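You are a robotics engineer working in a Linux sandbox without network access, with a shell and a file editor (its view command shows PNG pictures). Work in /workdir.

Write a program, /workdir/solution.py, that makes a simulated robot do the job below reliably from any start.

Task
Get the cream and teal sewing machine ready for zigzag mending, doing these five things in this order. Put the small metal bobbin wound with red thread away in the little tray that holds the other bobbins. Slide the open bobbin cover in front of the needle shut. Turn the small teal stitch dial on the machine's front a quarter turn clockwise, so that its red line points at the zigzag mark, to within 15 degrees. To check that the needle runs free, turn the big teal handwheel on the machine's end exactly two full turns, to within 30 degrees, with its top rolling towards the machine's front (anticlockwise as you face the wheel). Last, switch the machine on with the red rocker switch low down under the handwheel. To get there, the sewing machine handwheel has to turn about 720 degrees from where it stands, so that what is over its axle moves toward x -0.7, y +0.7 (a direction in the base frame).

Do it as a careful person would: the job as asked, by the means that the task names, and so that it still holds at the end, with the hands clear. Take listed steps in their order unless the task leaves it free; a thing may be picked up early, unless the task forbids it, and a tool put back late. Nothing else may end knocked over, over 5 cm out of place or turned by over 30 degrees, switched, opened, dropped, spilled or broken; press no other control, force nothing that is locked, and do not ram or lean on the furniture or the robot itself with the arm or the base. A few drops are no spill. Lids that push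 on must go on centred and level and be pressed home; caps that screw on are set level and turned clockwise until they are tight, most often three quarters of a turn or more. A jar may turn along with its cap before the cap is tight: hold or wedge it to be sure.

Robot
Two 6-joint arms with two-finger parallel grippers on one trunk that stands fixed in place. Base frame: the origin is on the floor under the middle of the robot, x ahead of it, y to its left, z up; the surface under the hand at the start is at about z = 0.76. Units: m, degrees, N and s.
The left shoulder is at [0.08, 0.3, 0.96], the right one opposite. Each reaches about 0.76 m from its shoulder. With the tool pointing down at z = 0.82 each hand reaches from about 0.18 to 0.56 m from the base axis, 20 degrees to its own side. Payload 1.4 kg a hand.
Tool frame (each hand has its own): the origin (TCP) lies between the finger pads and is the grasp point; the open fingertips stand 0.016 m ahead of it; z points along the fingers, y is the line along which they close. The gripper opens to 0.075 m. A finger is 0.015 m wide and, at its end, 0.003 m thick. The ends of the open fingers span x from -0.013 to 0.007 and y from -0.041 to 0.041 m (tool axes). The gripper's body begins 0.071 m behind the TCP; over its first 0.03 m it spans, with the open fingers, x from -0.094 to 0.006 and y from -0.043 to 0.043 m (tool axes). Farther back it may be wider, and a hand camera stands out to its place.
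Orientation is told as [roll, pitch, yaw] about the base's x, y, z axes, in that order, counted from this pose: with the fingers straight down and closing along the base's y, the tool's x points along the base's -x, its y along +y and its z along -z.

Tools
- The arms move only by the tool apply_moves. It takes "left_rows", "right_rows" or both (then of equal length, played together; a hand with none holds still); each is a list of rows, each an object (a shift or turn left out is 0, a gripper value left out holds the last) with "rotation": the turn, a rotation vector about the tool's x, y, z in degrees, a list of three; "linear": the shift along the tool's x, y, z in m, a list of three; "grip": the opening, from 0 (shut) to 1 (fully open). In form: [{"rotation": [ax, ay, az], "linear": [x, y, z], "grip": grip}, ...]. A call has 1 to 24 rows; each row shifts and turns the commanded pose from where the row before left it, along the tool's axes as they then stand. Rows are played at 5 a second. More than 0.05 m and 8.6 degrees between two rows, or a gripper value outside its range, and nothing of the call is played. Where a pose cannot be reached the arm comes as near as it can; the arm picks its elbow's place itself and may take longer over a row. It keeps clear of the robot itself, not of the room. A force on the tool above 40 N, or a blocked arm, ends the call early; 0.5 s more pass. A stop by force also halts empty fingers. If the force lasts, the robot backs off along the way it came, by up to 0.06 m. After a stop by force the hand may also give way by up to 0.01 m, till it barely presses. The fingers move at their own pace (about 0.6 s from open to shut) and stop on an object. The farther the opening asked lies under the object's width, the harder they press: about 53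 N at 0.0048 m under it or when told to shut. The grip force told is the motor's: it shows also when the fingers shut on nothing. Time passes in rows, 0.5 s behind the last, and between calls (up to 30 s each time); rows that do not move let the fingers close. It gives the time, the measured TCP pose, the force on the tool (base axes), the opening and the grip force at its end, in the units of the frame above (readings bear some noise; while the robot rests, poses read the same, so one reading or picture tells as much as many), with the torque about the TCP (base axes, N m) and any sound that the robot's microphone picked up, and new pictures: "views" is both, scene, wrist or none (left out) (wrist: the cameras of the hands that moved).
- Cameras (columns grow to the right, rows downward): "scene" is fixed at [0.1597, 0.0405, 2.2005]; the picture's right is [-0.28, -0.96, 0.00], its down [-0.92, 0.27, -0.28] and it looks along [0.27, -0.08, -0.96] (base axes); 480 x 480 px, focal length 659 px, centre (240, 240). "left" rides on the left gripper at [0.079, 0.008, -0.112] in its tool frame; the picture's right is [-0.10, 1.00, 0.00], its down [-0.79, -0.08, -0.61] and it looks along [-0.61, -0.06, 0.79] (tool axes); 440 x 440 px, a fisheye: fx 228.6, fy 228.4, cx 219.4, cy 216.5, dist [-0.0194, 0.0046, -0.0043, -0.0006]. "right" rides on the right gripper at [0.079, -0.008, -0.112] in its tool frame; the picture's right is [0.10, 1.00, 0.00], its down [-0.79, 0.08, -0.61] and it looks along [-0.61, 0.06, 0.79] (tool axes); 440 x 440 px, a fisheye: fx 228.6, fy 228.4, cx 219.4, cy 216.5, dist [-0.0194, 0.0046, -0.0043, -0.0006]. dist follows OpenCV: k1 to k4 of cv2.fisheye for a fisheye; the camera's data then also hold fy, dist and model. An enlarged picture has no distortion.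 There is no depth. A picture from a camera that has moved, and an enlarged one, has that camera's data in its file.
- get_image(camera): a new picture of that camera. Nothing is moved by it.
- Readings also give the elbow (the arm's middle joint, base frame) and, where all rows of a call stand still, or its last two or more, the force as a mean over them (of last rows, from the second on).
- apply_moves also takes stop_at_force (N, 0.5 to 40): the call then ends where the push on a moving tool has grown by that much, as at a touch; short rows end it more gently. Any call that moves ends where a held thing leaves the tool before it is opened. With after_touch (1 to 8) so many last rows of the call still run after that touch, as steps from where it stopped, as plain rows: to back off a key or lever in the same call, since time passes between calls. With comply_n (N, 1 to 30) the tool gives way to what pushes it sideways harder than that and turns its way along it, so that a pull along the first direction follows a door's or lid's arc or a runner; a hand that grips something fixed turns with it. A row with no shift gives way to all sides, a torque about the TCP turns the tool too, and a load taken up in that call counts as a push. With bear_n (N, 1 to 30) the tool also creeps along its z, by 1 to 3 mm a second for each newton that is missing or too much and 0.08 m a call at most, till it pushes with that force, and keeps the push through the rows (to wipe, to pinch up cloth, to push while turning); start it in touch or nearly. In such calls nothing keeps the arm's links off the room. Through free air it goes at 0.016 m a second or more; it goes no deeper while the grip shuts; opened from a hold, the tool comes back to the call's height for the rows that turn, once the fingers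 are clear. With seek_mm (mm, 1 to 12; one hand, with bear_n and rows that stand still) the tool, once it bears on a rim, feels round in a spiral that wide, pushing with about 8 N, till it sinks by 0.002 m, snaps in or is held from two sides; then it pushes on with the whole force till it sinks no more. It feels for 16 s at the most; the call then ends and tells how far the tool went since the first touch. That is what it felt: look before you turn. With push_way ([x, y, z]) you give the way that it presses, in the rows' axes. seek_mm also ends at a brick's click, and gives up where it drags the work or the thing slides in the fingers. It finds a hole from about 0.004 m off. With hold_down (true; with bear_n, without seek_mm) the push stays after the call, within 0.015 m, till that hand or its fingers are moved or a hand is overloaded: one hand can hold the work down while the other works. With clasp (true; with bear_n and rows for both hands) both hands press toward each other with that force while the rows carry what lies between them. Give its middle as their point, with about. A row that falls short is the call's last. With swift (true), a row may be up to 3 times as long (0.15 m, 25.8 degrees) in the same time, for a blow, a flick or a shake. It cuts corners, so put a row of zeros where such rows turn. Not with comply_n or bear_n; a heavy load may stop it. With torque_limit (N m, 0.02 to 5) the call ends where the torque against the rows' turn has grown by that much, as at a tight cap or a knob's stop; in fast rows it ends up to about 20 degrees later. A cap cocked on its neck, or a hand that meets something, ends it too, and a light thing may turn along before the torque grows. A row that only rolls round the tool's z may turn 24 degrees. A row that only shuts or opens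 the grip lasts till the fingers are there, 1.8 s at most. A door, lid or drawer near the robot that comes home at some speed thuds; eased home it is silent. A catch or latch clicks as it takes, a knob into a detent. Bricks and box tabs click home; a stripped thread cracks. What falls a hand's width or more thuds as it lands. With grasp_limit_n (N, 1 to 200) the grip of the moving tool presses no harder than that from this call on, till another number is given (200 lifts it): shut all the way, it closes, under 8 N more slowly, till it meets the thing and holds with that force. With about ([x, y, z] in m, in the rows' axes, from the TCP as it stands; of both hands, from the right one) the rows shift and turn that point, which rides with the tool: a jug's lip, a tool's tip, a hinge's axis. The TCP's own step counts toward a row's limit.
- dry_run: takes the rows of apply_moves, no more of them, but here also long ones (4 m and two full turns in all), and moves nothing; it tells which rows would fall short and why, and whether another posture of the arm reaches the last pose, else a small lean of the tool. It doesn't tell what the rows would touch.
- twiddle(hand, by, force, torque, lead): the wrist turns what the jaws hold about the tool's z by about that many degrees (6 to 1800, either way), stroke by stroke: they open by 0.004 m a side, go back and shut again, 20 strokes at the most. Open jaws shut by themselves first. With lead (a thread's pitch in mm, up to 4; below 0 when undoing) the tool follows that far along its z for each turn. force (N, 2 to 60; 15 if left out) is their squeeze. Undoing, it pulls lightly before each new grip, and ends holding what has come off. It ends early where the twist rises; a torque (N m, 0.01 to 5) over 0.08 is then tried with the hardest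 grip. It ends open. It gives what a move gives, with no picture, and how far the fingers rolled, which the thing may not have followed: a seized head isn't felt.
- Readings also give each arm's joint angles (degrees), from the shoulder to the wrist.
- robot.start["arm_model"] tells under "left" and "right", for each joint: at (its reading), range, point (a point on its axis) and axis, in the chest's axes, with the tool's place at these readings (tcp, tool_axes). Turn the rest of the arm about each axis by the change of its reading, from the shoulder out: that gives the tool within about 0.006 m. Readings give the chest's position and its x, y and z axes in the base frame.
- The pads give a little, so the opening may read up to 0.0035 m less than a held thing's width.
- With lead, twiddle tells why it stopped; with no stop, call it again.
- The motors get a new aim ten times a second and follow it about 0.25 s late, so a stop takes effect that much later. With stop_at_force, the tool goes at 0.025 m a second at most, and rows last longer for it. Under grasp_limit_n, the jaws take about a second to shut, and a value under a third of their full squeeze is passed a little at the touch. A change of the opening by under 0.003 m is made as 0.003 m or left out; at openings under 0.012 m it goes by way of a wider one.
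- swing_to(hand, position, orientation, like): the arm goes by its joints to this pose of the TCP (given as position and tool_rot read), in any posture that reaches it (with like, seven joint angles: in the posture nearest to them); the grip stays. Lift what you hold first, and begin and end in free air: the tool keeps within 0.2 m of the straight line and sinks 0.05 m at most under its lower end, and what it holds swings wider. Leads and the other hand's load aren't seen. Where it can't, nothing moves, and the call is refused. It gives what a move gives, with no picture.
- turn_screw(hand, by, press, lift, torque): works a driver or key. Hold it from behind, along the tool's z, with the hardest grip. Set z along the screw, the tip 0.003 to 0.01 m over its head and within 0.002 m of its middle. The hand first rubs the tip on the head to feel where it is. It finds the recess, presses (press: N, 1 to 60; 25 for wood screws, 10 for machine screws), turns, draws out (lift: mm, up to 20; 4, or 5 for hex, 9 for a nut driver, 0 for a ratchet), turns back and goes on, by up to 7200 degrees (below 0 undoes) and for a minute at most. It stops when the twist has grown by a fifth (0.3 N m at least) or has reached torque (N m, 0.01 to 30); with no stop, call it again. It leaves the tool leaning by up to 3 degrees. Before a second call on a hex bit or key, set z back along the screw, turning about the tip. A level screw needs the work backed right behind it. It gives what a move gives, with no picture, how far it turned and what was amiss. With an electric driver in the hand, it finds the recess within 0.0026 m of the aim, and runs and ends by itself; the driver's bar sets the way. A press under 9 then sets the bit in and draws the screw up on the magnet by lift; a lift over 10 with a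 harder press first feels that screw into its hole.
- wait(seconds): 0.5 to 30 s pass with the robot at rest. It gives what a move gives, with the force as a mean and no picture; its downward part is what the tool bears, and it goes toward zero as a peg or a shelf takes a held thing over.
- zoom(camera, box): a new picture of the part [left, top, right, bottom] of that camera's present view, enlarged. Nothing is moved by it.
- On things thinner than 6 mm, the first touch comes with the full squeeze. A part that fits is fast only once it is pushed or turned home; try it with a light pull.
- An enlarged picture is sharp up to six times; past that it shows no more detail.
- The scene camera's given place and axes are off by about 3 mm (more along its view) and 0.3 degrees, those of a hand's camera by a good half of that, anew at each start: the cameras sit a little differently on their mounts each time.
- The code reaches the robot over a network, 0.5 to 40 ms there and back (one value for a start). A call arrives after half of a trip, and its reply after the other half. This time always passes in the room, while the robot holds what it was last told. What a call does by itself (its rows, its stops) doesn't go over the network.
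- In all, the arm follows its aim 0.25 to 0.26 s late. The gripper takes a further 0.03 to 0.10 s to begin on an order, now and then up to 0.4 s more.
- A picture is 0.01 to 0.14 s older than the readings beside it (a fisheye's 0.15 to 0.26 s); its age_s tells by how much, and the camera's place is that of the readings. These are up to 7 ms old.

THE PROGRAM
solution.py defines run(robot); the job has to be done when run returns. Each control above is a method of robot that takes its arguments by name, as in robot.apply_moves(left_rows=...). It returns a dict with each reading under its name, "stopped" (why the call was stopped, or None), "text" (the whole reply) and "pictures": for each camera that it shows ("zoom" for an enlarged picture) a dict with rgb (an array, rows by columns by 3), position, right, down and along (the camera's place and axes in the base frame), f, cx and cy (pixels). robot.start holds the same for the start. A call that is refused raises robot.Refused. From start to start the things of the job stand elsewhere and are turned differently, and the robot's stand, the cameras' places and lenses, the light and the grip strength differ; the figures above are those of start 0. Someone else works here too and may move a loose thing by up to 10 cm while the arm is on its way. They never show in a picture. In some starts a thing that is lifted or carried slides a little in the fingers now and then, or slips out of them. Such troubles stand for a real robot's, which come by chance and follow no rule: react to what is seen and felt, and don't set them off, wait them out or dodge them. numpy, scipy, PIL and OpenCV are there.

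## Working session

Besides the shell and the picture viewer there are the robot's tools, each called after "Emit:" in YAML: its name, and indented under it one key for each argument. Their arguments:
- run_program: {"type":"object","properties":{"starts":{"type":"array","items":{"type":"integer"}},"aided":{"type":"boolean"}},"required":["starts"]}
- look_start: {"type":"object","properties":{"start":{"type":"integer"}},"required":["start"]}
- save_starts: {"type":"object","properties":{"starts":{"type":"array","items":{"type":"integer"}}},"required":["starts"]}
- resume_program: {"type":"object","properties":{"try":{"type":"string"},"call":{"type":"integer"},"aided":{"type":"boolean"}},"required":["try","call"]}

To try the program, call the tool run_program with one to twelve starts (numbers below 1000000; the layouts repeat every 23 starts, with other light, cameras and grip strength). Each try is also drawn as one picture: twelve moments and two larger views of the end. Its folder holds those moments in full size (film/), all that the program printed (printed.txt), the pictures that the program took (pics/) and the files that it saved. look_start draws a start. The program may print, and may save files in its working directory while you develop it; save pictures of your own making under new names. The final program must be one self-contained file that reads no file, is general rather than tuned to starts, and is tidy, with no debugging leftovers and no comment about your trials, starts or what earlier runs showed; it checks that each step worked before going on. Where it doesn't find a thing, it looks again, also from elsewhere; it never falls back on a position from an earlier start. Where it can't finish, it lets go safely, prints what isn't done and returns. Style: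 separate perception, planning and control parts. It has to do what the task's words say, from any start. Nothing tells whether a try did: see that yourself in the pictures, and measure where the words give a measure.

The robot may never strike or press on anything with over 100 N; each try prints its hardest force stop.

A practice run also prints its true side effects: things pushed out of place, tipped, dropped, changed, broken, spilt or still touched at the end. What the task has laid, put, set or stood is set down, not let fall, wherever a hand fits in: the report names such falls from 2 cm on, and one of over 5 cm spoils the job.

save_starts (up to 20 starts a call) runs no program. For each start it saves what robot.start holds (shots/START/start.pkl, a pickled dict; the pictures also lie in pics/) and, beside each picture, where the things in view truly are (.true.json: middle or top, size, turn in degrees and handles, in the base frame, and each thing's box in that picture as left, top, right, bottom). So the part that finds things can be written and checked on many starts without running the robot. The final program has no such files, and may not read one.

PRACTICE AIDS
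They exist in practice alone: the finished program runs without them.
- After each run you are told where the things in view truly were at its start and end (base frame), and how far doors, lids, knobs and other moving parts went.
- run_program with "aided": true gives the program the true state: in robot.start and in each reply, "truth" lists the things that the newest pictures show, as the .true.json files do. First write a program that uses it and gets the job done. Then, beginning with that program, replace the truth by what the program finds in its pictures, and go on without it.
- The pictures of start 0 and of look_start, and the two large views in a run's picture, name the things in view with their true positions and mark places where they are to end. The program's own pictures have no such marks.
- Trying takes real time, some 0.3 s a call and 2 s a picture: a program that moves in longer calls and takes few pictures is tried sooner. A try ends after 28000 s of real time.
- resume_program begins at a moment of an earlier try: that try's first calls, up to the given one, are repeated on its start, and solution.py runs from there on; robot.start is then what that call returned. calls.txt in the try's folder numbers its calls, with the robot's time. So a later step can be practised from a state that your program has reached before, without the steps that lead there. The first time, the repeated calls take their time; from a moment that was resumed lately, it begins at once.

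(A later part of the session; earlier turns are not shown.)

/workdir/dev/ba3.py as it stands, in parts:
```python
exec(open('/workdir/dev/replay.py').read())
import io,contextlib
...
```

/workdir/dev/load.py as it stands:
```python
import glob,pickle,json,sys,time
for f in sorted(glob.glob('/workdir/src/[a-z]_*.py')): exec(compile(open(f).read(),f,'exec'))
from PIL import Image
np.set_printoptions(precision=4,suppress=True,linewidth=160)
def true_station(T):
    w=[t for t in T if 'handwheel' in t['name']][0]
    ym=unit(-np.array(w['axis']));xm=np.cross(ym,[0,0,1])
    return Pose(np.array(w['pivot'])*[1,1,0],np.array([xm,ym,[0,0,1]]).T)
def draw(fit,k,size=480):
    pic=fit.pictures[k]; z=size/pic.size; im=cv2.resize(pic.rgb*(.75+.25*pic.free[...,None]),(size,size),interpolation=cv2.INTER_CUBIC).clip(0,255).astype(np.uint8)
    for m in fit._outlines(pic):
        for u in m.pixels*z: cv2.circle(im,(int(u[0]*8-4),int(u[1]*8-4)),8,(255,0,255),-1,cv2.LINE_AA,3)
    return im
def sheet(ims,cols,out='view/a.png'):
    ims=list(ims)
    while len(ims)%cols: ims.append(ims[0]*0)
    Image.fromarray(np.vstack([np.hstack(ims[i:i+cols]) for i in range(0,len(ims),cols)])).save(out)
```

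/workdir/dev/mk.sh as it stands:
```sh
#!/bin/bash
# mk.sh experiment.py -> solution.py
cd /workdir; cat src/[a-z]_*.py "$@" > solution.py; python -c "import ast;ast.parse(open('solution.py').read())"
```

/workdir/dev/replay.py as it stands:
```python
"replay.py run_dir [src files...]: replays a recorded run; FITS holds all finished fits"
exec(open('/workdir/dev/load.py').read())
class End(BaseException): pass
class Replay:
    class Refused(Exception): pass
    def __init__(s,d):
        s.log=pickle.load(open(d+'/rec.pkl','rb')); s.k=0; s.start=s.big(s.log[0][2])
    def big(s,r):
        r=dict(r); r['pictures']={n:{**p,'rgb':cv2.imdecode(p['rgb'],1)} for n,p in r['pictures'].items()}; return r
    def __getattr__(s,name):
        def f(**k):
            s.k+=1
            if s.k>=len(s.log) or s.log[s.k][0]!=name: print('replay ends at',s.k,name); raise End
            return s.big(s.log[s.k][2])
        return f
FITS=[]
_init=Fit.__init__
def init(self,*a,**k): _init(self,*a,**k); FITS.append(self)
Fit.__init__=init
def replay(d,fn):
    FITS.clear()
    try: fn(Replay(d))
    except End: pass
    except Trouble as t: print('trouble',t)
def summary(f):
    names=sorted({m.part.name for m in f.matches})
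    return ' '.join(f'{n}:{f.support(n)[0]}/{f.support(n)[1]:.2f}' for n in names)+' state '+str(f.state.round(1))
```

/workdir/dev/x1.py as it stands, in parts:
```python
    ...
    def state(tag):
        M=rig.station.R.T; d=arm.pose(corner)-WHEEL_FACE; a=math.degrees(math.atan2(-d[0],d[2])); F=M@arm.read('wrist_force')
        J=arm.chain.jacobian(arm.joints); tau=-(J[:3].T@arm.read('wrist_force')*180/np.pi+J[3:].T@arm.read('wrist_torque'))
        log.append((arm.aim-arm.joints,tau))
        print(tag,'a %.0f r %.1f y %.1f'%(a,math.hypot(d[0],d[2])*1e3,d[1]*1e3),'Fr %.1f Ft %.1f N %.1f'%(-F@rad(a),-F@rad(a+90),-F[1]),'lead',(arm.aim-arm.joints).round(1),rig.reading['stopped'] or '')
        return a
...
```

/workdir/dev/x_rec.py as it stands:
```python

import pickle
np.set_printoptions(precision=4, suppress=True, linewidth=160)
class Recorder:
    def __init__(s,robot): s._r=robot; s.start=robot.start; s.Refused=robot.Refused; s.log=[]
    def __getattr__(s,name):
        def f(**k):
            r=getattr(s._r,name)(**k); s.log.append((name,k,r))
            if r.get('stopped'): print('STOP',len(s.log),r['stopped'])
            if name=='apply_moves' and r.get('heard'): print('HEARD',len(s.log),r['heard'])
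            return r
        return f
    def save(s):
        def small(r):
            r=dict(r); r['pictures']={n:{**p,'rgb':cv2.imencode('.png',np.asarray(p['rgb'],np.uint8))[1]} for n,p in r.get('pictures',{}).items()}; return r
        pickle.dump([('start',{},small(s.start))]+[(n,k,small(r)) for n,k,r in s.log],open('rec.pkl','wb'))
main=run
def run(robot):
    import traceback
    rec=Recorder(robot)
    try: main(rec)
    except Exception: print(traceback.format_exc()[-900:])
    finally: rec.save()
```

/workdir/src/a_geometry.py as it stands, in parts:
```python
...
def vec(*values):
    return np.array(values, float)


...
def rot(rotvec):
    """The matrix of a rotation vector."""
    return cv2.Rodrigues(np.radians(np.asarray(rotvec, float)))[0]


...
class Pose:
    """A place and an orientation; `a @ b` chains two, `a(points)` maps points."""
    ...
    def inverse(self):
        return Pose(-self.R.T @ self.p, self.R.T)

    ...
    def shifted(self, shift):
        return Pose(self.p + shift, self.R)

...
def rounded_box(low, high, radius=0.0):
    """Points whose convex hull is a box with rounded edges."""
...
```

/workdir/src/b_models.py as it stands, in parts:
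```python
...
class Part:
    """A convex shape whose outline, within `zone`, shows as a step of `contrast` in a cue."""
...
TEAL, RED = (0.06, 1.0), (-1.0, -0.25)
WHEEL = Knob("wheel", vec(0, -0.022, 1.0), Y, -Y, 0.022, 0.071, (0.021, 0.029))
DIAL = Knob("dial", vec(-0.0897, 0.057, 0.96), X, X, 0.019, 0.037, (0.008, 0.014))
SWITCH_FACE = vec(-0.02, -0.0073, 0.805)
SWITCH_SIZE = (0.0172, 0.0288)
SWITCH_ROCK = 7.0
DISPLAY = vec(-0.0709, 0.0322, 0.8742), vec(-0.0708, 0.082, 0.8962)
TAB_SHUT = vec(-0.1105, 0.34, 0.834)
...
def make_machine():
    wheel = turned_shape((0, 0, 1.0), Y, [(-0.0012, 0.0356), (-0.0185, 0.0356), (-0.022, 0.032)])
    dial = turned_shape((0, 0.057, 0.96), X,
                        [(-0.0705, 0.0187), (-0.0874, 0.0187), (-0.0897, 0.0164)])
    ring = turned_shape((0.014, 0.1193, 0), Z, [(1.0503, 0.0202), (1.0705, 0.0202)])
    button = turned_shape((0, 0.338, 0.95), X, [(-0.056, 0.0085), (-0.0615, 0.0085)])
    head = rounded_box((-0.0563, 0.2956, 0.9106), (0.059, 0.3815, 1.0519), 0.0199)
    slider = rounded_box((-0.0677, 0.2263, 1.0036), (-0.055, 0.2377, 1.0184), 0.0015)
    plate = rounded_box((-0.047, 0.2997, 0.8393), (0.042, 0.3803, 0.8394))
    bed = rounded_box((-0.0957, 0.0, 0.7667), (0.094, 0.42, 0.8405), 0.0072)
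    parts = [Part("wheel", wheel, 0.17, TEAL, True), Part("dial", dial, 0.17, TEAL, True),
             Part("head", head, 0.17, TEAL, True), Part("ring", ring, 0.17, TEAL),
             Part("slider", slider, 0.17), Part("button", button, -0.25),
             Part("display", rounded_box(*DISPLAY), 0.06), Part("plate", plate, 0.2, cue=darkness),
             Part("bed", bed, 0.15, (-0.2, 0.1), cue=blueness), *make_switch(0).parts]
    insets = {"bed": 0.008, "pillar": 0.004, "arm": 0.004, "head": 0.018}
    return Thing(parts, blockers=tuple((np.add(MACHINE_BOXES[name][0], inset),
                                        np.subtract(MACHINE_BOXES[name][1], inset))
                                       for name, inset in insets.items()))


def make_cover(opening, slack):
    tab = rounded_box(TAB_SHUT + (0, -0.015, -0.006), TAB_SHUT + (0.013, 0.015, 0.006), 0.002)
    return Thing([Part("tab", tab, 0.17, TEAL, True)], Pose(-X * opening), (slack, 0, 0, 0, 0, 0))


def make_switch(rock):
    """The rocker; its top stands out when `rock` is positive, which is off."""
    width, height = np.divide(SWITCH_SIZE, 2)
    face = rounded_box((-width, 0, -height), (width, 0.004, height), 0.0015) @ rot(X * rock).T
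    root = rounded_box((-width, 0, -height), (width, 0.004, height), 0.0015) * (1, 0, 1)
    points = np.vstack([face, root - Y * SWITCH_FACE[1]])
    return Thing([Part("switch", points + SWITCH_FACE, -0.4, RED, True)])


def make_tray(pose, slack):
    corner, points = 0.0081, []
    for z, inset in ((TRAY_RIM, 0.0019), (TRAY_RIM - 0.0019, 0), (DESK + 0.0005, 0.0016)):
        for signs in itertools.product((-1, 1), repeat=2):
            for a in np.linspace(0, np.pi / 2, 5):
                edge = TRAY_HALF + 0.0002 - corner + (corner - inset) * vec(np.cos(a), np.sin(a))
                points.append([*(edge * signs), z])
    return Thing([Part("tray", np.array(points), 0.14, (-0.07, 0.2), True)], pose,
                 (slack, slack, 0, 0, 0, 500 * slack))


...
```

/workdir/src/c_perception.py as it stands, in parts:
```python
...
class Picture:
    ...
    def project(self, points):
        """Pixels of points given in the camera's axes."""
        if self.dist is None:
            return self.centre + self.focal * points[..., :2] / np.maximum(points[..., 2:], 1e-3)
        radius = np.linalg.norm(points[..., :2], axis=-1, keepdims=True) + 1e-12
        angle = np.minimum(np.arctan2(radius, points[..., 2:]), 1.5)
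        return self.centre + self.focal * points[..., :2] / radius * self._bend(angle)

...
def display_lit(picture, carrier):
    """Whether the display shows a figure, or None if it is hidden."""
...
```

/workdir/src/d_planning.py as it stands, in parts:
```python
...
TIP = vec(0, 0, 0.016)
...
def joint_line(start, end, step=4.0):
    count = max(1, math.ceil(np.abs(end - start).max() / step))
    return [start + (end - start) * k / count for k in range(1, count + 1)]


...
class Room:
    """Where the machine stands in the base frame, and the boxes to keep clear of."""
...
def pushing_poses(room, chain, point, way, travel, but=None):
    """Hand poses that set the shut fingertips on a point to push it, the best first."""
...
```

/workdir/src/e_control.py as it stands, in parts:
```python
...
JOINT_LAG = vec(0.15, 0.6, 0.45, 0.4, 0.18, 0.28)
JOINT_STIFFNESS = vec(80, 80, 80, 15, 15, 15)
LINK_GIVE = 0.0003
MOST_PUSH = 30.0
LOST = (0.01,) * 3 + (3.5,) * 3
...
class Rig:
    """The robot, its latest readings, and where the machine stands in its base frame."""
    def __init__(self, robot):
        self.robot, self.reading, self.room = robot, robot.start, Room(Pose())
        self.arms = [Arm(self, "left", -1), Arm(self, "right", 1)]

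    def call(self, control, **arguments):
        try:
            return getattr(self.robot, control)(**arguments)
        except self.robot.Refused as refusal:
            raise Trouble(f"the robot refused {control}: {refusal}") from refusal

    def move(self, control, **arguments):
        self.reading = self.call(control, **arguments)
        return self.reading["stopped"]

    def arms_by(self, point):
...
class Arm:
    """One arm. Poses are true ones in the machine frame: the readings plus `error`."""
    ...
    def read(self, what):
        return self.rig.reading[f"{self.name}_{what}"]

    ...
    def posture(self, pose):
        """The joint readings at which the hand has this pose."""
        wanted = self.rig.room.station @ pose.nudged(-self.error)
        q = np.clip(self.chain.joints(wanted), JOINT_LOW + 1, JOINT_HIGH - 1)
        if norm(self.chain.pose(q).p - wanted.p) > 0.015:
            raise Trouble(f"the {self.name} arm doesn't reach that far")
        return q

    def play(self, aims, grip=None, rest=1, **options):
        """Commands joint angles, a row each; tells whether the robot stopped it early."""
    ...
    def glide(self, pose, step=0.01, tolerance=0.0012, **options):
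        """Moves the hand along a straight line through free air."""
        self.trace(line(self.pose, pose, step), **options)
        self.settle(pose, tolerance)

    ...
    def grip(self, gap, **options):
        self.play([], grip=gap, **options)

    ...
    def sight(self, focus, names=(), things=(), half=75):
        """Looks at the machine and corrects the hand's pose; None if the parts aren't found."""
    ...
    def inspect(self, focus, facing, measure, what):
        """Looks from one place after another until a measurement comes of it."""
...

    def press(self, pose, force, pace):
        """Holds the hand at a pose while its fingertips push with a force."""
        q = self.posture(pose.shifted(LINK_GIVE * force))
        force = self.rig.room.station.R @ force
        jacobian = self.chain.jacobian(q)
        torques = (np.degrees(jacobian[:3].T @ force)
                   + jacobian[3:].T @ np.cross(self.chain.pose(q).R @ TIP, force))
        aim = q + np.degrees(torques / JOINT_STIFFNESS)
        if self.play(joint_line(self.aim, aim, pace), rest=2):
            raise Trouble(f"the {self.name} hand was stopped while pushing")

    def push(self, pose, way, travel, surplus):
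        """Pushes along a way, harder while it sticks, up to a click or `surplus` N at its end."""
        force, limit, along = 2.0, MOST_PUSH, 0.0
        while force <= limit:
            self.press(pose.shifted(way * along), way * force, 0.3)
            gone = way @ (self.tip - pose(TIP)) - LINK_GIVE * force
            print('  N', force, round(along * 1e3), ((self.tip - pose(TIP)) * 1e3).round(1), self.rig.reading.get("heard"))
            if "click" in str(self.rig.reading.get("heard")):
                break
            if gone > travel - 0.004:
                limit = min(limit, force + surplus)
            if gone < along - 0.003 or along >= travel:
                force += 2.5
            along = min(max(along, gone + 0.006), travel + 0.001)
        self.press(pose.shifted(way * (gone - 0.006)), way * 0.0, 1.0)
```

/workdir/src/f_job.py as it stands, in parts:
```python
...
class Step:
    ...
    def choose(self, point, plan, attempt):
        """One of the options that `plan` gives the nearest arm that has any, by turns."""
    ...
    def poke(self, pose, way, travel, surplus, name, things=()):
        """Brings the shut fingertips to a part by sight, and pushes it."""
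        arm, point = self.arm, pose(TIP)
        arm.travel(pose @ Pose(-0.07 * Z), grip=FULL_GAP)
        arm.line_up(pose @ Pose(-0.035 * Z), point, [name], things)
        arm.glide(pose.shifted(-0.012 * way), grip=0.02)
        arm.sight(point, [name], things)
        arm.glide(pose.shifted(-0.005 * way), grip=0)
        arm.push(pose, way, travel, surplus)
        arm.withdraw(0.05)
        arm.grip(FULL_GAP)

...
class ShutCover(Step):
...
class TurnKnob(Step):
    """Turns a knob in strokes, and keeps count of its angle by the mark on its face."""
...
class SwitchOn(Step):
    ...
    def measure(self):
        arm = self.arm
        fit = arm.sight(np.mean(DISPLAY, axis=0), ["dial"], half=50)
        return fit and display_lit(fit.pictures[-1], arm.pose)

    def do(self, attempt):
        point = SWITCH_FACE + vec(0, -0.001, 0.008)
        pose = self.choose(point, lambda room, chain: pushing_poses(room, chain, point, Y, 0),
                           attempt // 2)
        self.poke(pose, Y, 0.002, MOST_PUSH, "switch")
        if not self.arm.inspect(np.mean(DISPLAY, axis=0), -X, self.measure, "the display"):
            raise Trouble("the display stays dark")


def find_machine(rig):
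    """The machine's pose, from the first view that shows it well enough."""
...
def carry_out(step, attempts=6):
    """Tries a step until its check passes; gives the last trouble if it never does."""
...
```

View /workdir/view/a.png

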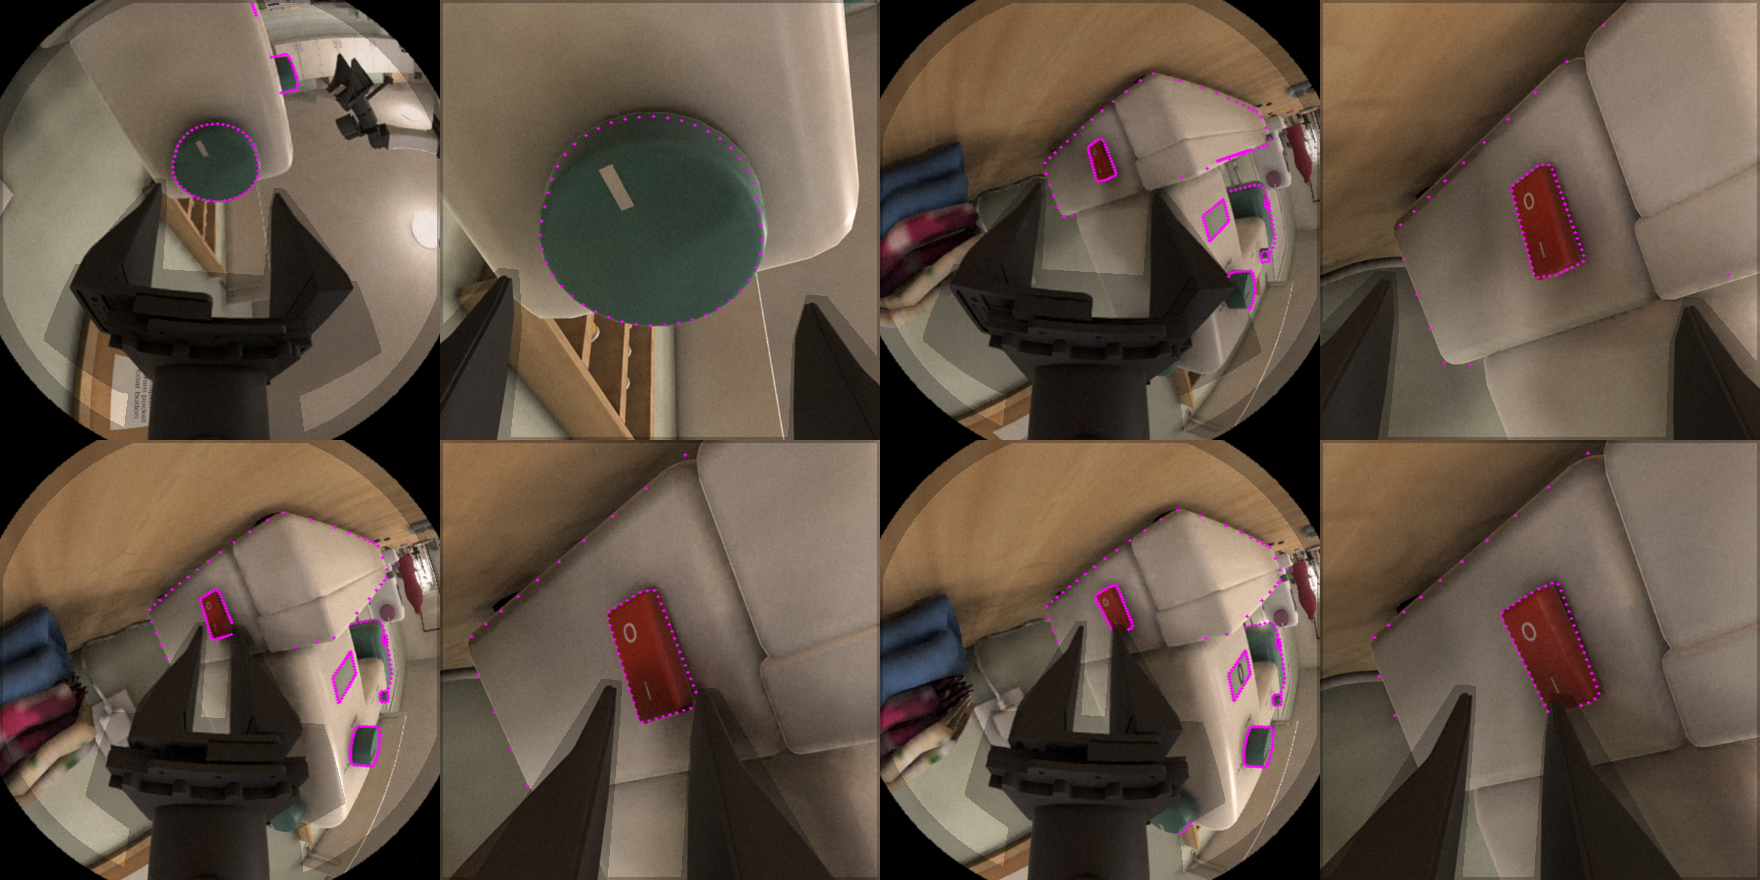

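```bash
cd /workdir; python - <<'E'
s=open('src/b_models.py').read()
a=s.index('def make_switch'); b=s.index('def make_tray')
s=s[:a]+s[b:]
s=s.replace('''SWITCH_FACE = vec(-0.02, -0.0073, 0.805)
SWITCH_SIZE = (0.0172, 0.0288)
SWITCH_ROCK = 7.0
''','''SWITCH_TOP = vec(-0.0203, -0.0088, 0.8145)
''')
s=s.replace('''    parts = [Part("wheel"''','''    rocker = Pose((-0.0205, -0.004, 0.8054), rot(7 * X))(
        rounded_box((-0.0085, -0.0036, -0.0156), (0.0085, 0.0, 0.0156), 0.0015))
    rocker = np.vstack([rocker, rocker * (1, 0, 1) + (0, -0.001, 0.0005)])
    parts = [Part("wheel"''')
s=s.replace(''', cue=blueness), *make_switch(0).parts]''',''', cue=blueness),
             Part("switch", rocker, -0.4, RED, True)]''')
s=s.replace("[(-0.0012, 0.0356), (-0.0185, 0.0356), (-0.022, 0.032)]","[(-0.0012, 0.0354), (-0.0186, 0.0354), (-0.0222, 0.0318)]")
s=s.replace("DISPLAY = vec(-0.0709, 0.0322, 0.8742), vec(-0.0708, 0.082, 0.8962)","DISPLAY = vec(-0.0712, 0.032, 0.8742), vec(-0.0711, 0.082, 0.8962)")
s=s.replace("[(-0.0705, 0.0187), (-0.0874, 0.0187), (-0.0897, 0.0164)]","[(-0.0705, 0.0186), (-0.0883, 0.0186), (-0.0896, 0.0173)]")
open('src/b_models.py','w').write(s)

s=open('src/e_control.py').read()
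a=s.index('    def press(self')
s=s[:a]+'''    def press(self, pose, force, pace):
        """Aims the joints past a pose by what it takes for the fingertips to exert a force."""
        q = self.posture(pose.shifted(LINK_GIVE * force))
        force = self.rig.room.station.R @ force
        jacobian = self.chain.jacobian(q)
        torques = (np.degrees(jacobian[:3].T @ force)
                   + jacobian[3:].T @ np.cross(self.chain.pose(q).R @ TIP, force))
        lead = np.clip(5 * (q - self.joints), -JOINT_LAG, JOINT_LAG)
        aim = q + lead + np.degrees(torques / JOINT_STIFFNESS)
        return self.play(joint_line(self.aim, aim, pace), rest=2)

    def push(self, pose, way, travel, surplus):
        """Pushes along a way, harder while it sticks, up to a click or `surplus` N at its end."""
        force, limit, clicks = 0.0, MOST_PUSH, self.rig.clicks
        gone = way @ (self.tip - pose(TIP))
        for _ in range(60):
            before, step = gone, 0.004 if gone < travel - 0.008 else 0.002
            stopped = self.press(pose.shifted(way * (gone + step)), way * force, 0.3)
            gone = way @ (self.tip - pose(TIP)) - LINK_GIVE * force
            print('  N', round(force,1), ((self.tip - pose(TIP)) * 1e3).round(1))
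            if gone > travel - 0.004:
                limit = min(limit, force + surplus)
            if stopped or self.rig.clicks > clicks or force >= limit or gone > travel + 0.015:
                break
            stuck = np.clip(1 - (gone - before) / step, -1, 1)
            force = float(np.clip(force + stuck * (1.2 + 0.15 * force), 0, limit))
        self.press(pose.shifted(way * (gone - 0.008)), way * 0.0, 1.0)
'''
s=s.replace('''        self.reading = self.call(control, **arguments)
''','''        self.reading = self.call(control, **arguments)
        self.clicks += "click" in str(self.reading.get("heard"))
''').replace('''        self.arms = [Arm''','''        self.clicks = 0
        self.arms = [Arm''').replace("MOST_PUSH = 30.0","MOST_PUSH = 28.0")
open('src/e_control.py','w').write(s)

s=open('src/f_job.py').read()
s=s.replace('''        arm, point = self.arm, pose(TIP)
''','''        arm, point, clicks = self.arm, pose(TIP), self.rig.clicks
''')
s=s.replace('''        arm.glide(pose.shifted(-0.012 * way), grip=0.02)
        arm.sight(point, [name], things)
        arm.glide(pose.shifted(-0.005 * way), grip=0)
        arm.push(pose, way, travel, surplus)
''','''        arm.grip(0)
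        arm.glide(pose.shifted(-0.014 * way))
        f = arm.sight(point, [name], things)
        print(' near', f and f.state.round(1), ((arm.tip - pose(TIP)) * 1e3).round(1))
        arm.glide(pose.shifted(-0.006 * way))
        if self.rig.clicks == clicks:
            arm.push(pose, way, travel, surplus)
''')
s=s.replace('''        point = SWITCH_FACE + vec(0, -0.001, 0.008)
        pose = self.choose(point, lambda room, chain: pushing_poses(room, chain, point, Y, 0),
                           attempt // 2)
        self.poke(pose, Y, 0.002, MOST_PUSH, "switch")
        if not self.arm.inspect(np.mean(DISPLAY, axis=0), -X, self.measure, "the display"):
''','''        pose = self.choose(SWITCH_TOP, lambda room, chain: pushing_poses(
            room, chain, SWITCH_TOP, Y, 0), attempt // 2)
        if attempt and self.is_on():
            return
        self.poke(pose, Y, 0.002, MOST_PUSH, "switch")
        if not self.is_on():
''').replace('''        return fit and display_lit(fit.pictures[-1], arm.pose)
''','''        return fit and display_lit(fit.pictures[-1], arm.pose)

    def is_on(self):
        return self.arm.inspect(np.mean(DISPLAY, axis=0), -X, self.measure, "the display")
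''')
open('src/f_job.py','w').write(s)
E
cat > dev/x5.py <<'E'

def now(robot,name,cam='scene'):
    r=robot.get_image(camera=cam)
    return [t.get('now') for t in r.get('truth',[]) if name in t['name']]
def run(robot):
    rig=Rig(robot); rig.room=Room(find_machine(rig))
    c=ShutCover(rig); P=Arm.press; n=[0]
    def press(self,pose,*a):
        r=P(self,pose,*a); n[0]+=1
        if n[0]%4==0 and self.name=='left':
            e,sg=self.error,self.sighted; cv=make_cover(-(pose(TIP)-TAB_SHUT)[0],.004); t0=self.tip; f=self.sight(pose(TIP),[],[cv])
            print('    seen',f and ((self.tip-TAB_SHUT)*1e3).round(1),'read',((t0-TAB_SHUT)*1e3).round(1),f and round(f.pose(cv).p[0]*1e3,1)); self.error,self.sighted=e,sg
        return r
    Arm.press=press; carry_out(c,1); Arm.press=P
    w=TurnKnob(rig,'w',WHEEL,250,100,False)
    for name in('grip','follow'):
        def wrap_(F,name):
            def f(self,*a,**k):
                r=F(self,*a,**k)
                if w.uncounted and (name=='grip' or len(a[0])>8): print('  ',name,now(robot,'handwheel'),self.gap,self.read('wrist_force'),(self.tip*1e3).round(1))
                return r
            return f
        setattr(Arm,name,wrap_(getattr(Arm,name),name))
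    carry_out(w,1)
    carry_out(SwitchOn(rig),1)
E
dev/mk.sh dev/x5.py dev/x_rec.py
```

```text
(no output)
```

Emit:
run_program:
  starts: [1,3]
  aided: true

```text
start 1: the program ran to its end; ended at 184 s after 135 calls; force stops 0; side effects: none; picture: runs/015_start1/film.png
truly, at the start (base frame, m): bobbin middle [0.396, 0.276, 0.766], turned 170.0 degrees; bobbin tray top [0.37, 0.37, 0.763], turned 180.0 degrees; sewing machine bobbin cover middle [0.493, 0.34, 0.837], slid to 0.042 (shut 0.0, open 0.042); sewing machine stitch dial middle [0.54, 0.057, 0.96], turned to 0.0 degrees (shut 0.0, open 180.0); sewing machine handwheel middle [0.62, -0.012, 1.0], turned to -0.0 degrees (shut 0.0, open 360.0); sewing machine power switch middle [0.6, -0.004, 0.805], turned to -7.0 degrees (shut -7.0, open 7.0); bobbin middle [0.387, 0.35, 0.77], turned 90.0 degrees; bobbin middle [0.421, 0.35, 0.77], turned 90.0 degrees; bobbin tray middle [0.37, 0.37, 0.766], turned 180.0 degrees; bobbin middle [0.387, 0.39, 0.77], turned 90.0 degrees; bobbin middle [0.421, 0.39, 0.77], turned 90.0 degrees; bobbin middle [0.319, 0.35, 0.77], turned 90.0 degrees; bobbin middle [0.353, 0.39, 0.77], turned 90.0 degrees; bobbin middle [0.319, 0.39, 0.77], turned 90.0 degrees; thread spool middle [0.362, -0.17, 0.786], turned -180.0 degrees; pin cushion middle [0.502, -0.208, 0.78]
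truly, at the end (base frame, m): bobbin middle [0.396, 0.276, 0.766], turned 170.0 degrees; bobbin tray top [0.37, 0.37, 0.763], turned 180.0 degrees; sewing machine bobbin cover middle [0.535, 0.34, 0.837], slid to 0.0 (shut 0.0, open 0.042); sewing machine stitch dial middle [0.54, 0.057, 0.96], turned to 0.0 degrees (shut 0.0, open 180.0); sewing machine handwheel middle [0.62, -0.012, 1.0], turned to 192.2 degrees (shut 0.0, open 360.0); sewing machine power switch middle [0.6, -0.004, 0.805], turned to 7.0 degrees (shut -7.0, open 7.0); sewing machine middle [0.62, 0.21, 0.915], turned -90.0 degrees; sewing machine speed slider middle [0.56, 0.232, 1.011], slid to 0.0 (shut 0.0, open 0.05); thread spool middle [0.362, -0.07, 0.786], turned -180.0 degrees; thread spool middle [0.382, -0.12, 0.786], turned -180.0 degrees; bobbin middle [0.319, 0.39, 0.77], turned 90.0 degrees; bobbin middle [0.319, 0.35, 0.77], turned 90.0 degrees; bobbin middle [0.353, 0.39, 0.77], turned 90.0 degrees; sewing machine start button middle [0.562, 0.338, 0.95], slid to -0.0 (shut 0.0, open 0.002); thread spool middle [0.362, -0.17, 0.786], turned -180.0 degrees; bobbin middle [0.387, 0.39, 0.77], turned 90.0 degrees
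truly, parts that move: sewing machine bobbin cover slides from 0 (shut) to 42 (open) mm: 42 at the start, -0 to 42 on the way, 0 at the end; sewing machine stitch dial turns from 0 (shut) to 180 (open) degrees: 0 at the start, 0 to 0 on the way, 0 at the end; sewing machine handwheel turns from 0 (shut) to 360 (open) degrees: -0 at the start, -0.5 to 192.2 on the way, 192.2 at the end; sewing machine power switch turns from -7 (shut) to 7 (open) degrees: -7 at the start, -7 to 7 on the way, 7 at the end; sewing machine start button slides from 0 (shut) to 2 (open) mm: -0 at the start, -0 to -0 on the way, -0 at the end; sewing machine speed slider slides from 0 (shut) to 50 (open) mm: 0 at the start, 0 to 0 on the way, 0 at the end; sewing machine needle bar slides from 0 (shut) to 11 (open) mm: 0 at the start, 0 to 0 on the way, 0 at the end; sewing machine presser foot slides from 0 (shut) to 12 (open) mm: 12 at the start, 11.9 to 12 on the way, 11.9 at the end
 cover 40.7 (91, np.float64(0.9479166666666666))
 near [-0.8  0.4  0.3 -0.8  0.7 -0.3 -0.2] [-15.6   0.6   0.9]
  N 0.0 [-3.2 -0.6 -3.5]
  N 0.4 [-2.6 -1.6 -5.6]
  N 1.5 [-1.3 -2.2 -5.2]
    seen None read [-39.1  -5.1  -3.1] None
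  N 2.6 [ 3.1 -0.  -0.2]
  N 2.6 [ 6.5 -0.8 -3.1]
  N 2.8 [11.2 -0.1 -0.7]
  N 2.5 [15.2 -0.5 -1.4]
    seen None read [-22.8  -5.6  -3.9] None
  N 2.5 [19.4 -0.5 -1.1]
  N 2.4 [22.6 -1.5 -2.8]
  N 2.7 [25.7 -0.1 -2.1]
  N 3.1 [30.3 -0.9 -0. ]
    seen None read [-8.7 -5.8 -5.1] None
  N 2.9 [33.5 -0.7 -2.3]
  N 3.2 [38.7 -0.1  0.4]
  N 2.7 [39.2 -1.9 -2.1]
  N 3.8 [39.9 -0.5 -3.5]
    seen None read [-2.3 -6.2 -6.3] None
  N 5.3 [39.9 -1.1 -3.4]
  N 7.3 [40.6 -1.  -4.2]
  N 7.7 [40.6 -1.6 -4.1]
 cover -1.7 (88, np.float64(0.9166666666666666))
done slide the bobbin cover shut 74.4
right 10 -115 -15
count 0.0 0.0 85.4
   grip [86.1] 0.0749 [0.1, -0.2, -1.3] [   2.1   -8.4 1002. ]
   follow [56.1] 0.0749 [-1.2, -0.6, -1.5] [  -1.5   -7.3 1000.2]
   grip [56.2] 0.0714 [-1.9, -0.3, -0.1] [  -0.9   -7.  1001.6]
   follow [142.1] 0.0714 [-7.6, 1.6, 0.7] [   1.4   -7.3 1000.1]
   grip [142.1] 0.0749 [-0.7, 0.0, -0.1] [   1.5   -7.6 1000.3]
   follow [106.6] 0.0749 [6.6, 1.1, -3.1] [  -1.8   -6.3 1000.7]
   grip [106.0] 0.0717 [-1.2, -0.2, -0.5] [  -0.8   -6.8 1001.8]
   follow [192.2] 0.0717 [-9.4, 0.9, 1.4] [   1.7   -6.6 1000.1]
   grip [192.2] 0.0749 [0.2, -0.3, -0.4] [   1.6   -6.7 1000.4]
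count 185.0 262.0 132.8
done w 132.8
 near [-0.   0.3 -0.1  0.1 -0.2  0.1] [  0.6 -13.1   0.1]
  N 0.0 [ 0.1 -2.8  0.2]
  N 0.0 [ 0.8 -0.9  1.3]
  N 0.1 [ 0.3 -0.1  0.5]
  N 0.8 [0.6 0.4 0.2]
  N 2.0 [ 0.8  1.  -0.2]
  N 3.3 [0.6 1.5 0.1]
  N 4.9 [0.6 2.5 0.2]
  N 6.3 [ 0.4  3.1 -0.2]
  N 8.3 [ 0.8  4.  -0.5]
  N 10.3 [ 0.4  4.9 -0.3]
HEARD 128 click
  N 12.7 [0.9 7.1 0.8]
display [ 64.8008  70.6783  93.9441 116.1432] 1.0
done switch the machine on 184.0

start 3: the program ran to its end; ended at 199 s after 142 calls; force stops 0; side effects: none; picture: runs/015_start3/film.png
truly, at the start (base frame, m): bobbin middle [0.694, 0.218, 0.766], turned -83.0 degrees; bobbin tray top [0.735, 0.283, 0.763], turned 135.0 degrees; sewing machine bobbin cover middle [0.801, 0.175, 0.837], slid to 0.042 (shut 0.0, open 0.042); sewing machine stitch dial middle [0.634, -0.059, 0.96], turned to 0.0 degrees (shut 0.0, open 180.0); sewing machine handwheel middle [0.642, -0.164, 1.0], turned to -0.0 degrees (shut 0.0, open 360.0); sewing machine power switch middle [0.633, -0.145, 0.805], turned to -7.0 degrees (shut -7.0, open 7.0); pin cushion middle [0.42, -0.219, 0.78]; folded top middle [0.578, -0.34, 0.836], turned -129.0 degrees; folded shirt middle [0.573, -0.343, 0.813], turned -128.0 degrees; folded jeans middle [0.573, -0.338, 0.78], turned -130.0 degrees; thread spool middle [0.348, -0.093, 0.786], turned 135.0 degrees; thread spool middle [0.397, -0.072, 0.786], turned 135.0 degrees; thread spool middle [0.419, -0.023, 0.786], turned 135.0 degrees; bobbin middle [0.685, 0.305, 0.77], turned 45.0 degrees; bobbin middle [0.713, 0.333, 0.77], turned 45.0 degrees; sewing desk right top drawer middle [0.484, -0.102, 0.623], slid to 0.0 (shut 0.0, open 0.343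)
truly, at the end (base frame, m): bobbin middle [0.694, 0.218, 0.766], turned -83.0 degrees; bobbin tray top [0.735, 0.283, 0.763], turned 135.0 degrees; sewing machine bobbin cover middle [0.831, 0.145, 0.837], slid to 0.0 (shut 0.0, open 0.042); sewing machine stitch dial middle [0.634, -0.059, 0.96], turned to 0.0 degrees (shut 0.0, open 180.0); sewing machine handwheel middle [0.642, -0.164, 1.0], turned to 255.9 degrees (shut 0.0, open 360.0); sewing machine power switch middle [0.633, -0.145, 0.805], turned to 7.0 degrees (shut -7.0, open 7.0); sewing machine middle [0.799, -0.007, 0.915], turned -135.0 degrees; thread spool middle [0.419, -0.023, 0.786], turned 135.0 degrees; thread spool middle [0.397, -0.072, 0.786], turned 135.0 degrees; sewing machine speed slider middle [0.772, 0.051, 1.011], slid to 0.0 (shut 0.0, open 0.05); thread spool middle [0.348, -0.093, 0.786], turned 135.0 degrees; pin cushion middle [0.42, -0.219, 0.78]; sewing machine start button middle [0.849, 0.124, 0.95], slid to -0.0 (shut 0.0, open 0.002); folded top middle [0.578, -0.34, 0.836], turned -129.0 degrees; folded shirt middle [0.573, -0.343, 0.813], turned -128.0 degrees; sewing machine needle bar middle [0.883, 0.091, 0.892], slid to 0.0003 (shut 0.0, open 0.011)
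truly, parts that move: sewing machine bobbin cover slides from 0 (shut) to 42 (open) mm: 42 at the start, -0 to 42 on the way, 0 at the end; sewing machine stitch dial turns from 0 (shut) to 180 (open) degrees: 0 at the start, 0 to 0 on the way, 0 at the end; sewing machine handwheel turns from 0 (shut) to 360 (open) degrees: -0 at the start, -0 to 255.9 on the way, 255.9 at the end; sewing machine power switch turns from -7 (shut) to 7 (open) degrees: -7 at the start, -7 to 7 on the way, 7 at the end; sewing desk right top drawer slides from 0 (shut) to 343 (open) mm: 0 at the start, 0 to 0 on the way, 0 at the end; sewing machine start button slides from 0 (shut) to 2 (open) mm: -0 at the start, -0 to -0 on the way, -0 at the end; sewing machine needle bar slides from 0 (shut) to 11 (open) mm: 0 at the start, 0 to 0.3 on the way, 0.3 at the end; sewing machine presser foot slides from 0 (shut) to 12 (open) mm: 12 at the start, 11.9 to 12 on the way, 11.9 at the end
 cover 40.6 (78, np.float64(0.9873417721518988))
 near [-0.2  0.2 -0.6 -0.6  0.5 -1.2 -1. ] [-13.1   0.5   1.2]
  N 0.0 [-1.9  1.9  6.8]
  N 0.1 [0.6 3.7 7.7]
  N 0.5 [2. 4. 8.]
    seen [-33.8   8.9   8.1] read [-36.5   6.8   7.7] -32.6
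  N 1.4 [4.5 3.8 8.5]
  N 2.0 [6.6 3.8 8.4]
  N 2.8 [11.   3.4  8.7]
  N 2.7 [14.6  3.3  8.9]
    seen [-19.7   8.9   7.9] read [-21.6   6.2   8.1] -19.8
  N 2.9 [19.4  3.1  9. ]
  N 2.6 [24.   3.3  9.2]
  N 2.3 [27.1  3.4  9.2]
  N 2.6 [32.2  3.2  9.5]
    seen [-4.5  9.3  8.1] read [-5.7  6.9  8.7] -4.3
  N 2.2 [35.3  3.9  9.5]
  N 2.5 [36.6  3.5  9.6]
  N 3.1 [38.9  3.2  9.9]
  N 3.1 [41.1  3.3  9.9]
    seen [3.2 8.9 8.5] read [1.9 6.6 9. ] 3.7
  N 2.8 [42.9  3.5  9.8]
  N 3.0 [50.3 -5.5 11.4]
  N 1.3 [58.3 -5.3 12.4]
 cover -0.8 (69, np.float64(0.75))
done slide the bobbin cover shut 85.9
right 0 -100 0
count 0.0 0.0 96.0
   grip [87.4] 0.075 [5.1, 0.9, -2.2] [  -1.6   -5.7 1001.2]
   follow [84.7] 0.075 [-4.0, 1.2, 2.1] [  -0.5   -6.8 1002.4]
   grip [84.1] 0.0716 [-0.8, 0.0, 1.6] [  -0.7   -6.5 1001. ]
   follow [171.6] 0.0716 [5.2, 1.0, -0.7] [  -0.9   -6.3 1000.5]
   grip [171.6] 0.075 [0.7, 0.0, 0.1] [  -1.    -6.1 1000.3]
   follow [169.5] 0.075 [-2.9, 0.0, 1.2] [  -2.1   -6.1 1002.8]
   grip [169.3] 0.0712 [0.5, 0.4, 1.3] [  -1.9   -5.8 1001.3]
   follow [255.9] 0.071 [10.2, 1.1, -2.0] [ -0.9  -5.6 999.3]
   grip [255.9] 0.075 [0.6, 0.9, -0.1] [ -0.7  -5.1 999. ]
count 249.5 262.0 146.0
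done w 146.0
 near [-0.4  0.3 -0.2 -0.   0.1  0.2] [ -0.7 -14.3  -1.6]
  N 0.0 [-0.  -5.5 -1.8]
  N 1.2 [-0.9 -1.1  2.7]
  N 0.0 [-0.2 -1.1  1.1]
  N 0.9 [-0.4 -0.2  1.1]
  N 1.9 [-0.7  0.5  0.7]
  N 3.0 [-0.8  1.   1. ]
  N 4.6 [-1.1  1.4  1. ]
  N 6.5 [-1.3  1.9  1.3]
HEARD 136 click
  N 8.7 [-1.8  4.2  3. ]
display [ 77.1376  79.9815 102.4221 145.4635] 1.0
done switch the machine on 198.5
```

```bash
cd /workdir; cat > dev/t_mark.py <<'E'
exec(open('/workdir/dev/replay.py').read())
import io,contextlib
exec(open('dev/x5.py').read()); M=mark_angle; ims=[]
def mark_angle(p,c,k):
    a=M(p,c,k); f=FITS[-1]; out.append((a,summary(f))); im=draw(f,1,600)
    for r in k.mark_radii+(0,):
        u=p.project((c@p.mount).inverse(k.face+r*rot(k.axis*a)@Z))*600/440; cv2.circle(im,(int(u[0]),int(u[1])),2,(255,255,0),-1)
    ims.extend([draw(f,0,600),im]); return a
for d in sys.argv[1:]:
    out=[]
    with contextlib.redirect_stdout(io.StringIO()): replay(d,run)
    for o in out: print(o)
sheet(ims[:8],4)
E
python dev/t_mark.py runs/015_start1 runs/015_start3
```

```text
(0.9522982283648957, 'bed:16/0.89 dial:31/0.89 ring:24/0.77 switch:18/0.86 wheel:89/0.93 state [-0.  -0.2 -0.1 -0.1  0.1 -0.3]')
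(-174.0022174777274, 'dial:15/0.56 display:0/0.00 wheel:59/0.61 state [-0.8  0.1 -0.5  0.7  0.5 -0.3]')
(2.9344289025897012, 'dial:30/0.88 wheel:93/0.97 state [-0.2 -1.2  0.1  1.  -0.8  0.1]')
(-107.591227620763, 'dial:12/0.80 wheel:73/0.76 state [-0.3 -0.3 -0.5  0.4  0.4 -0.4]')
```

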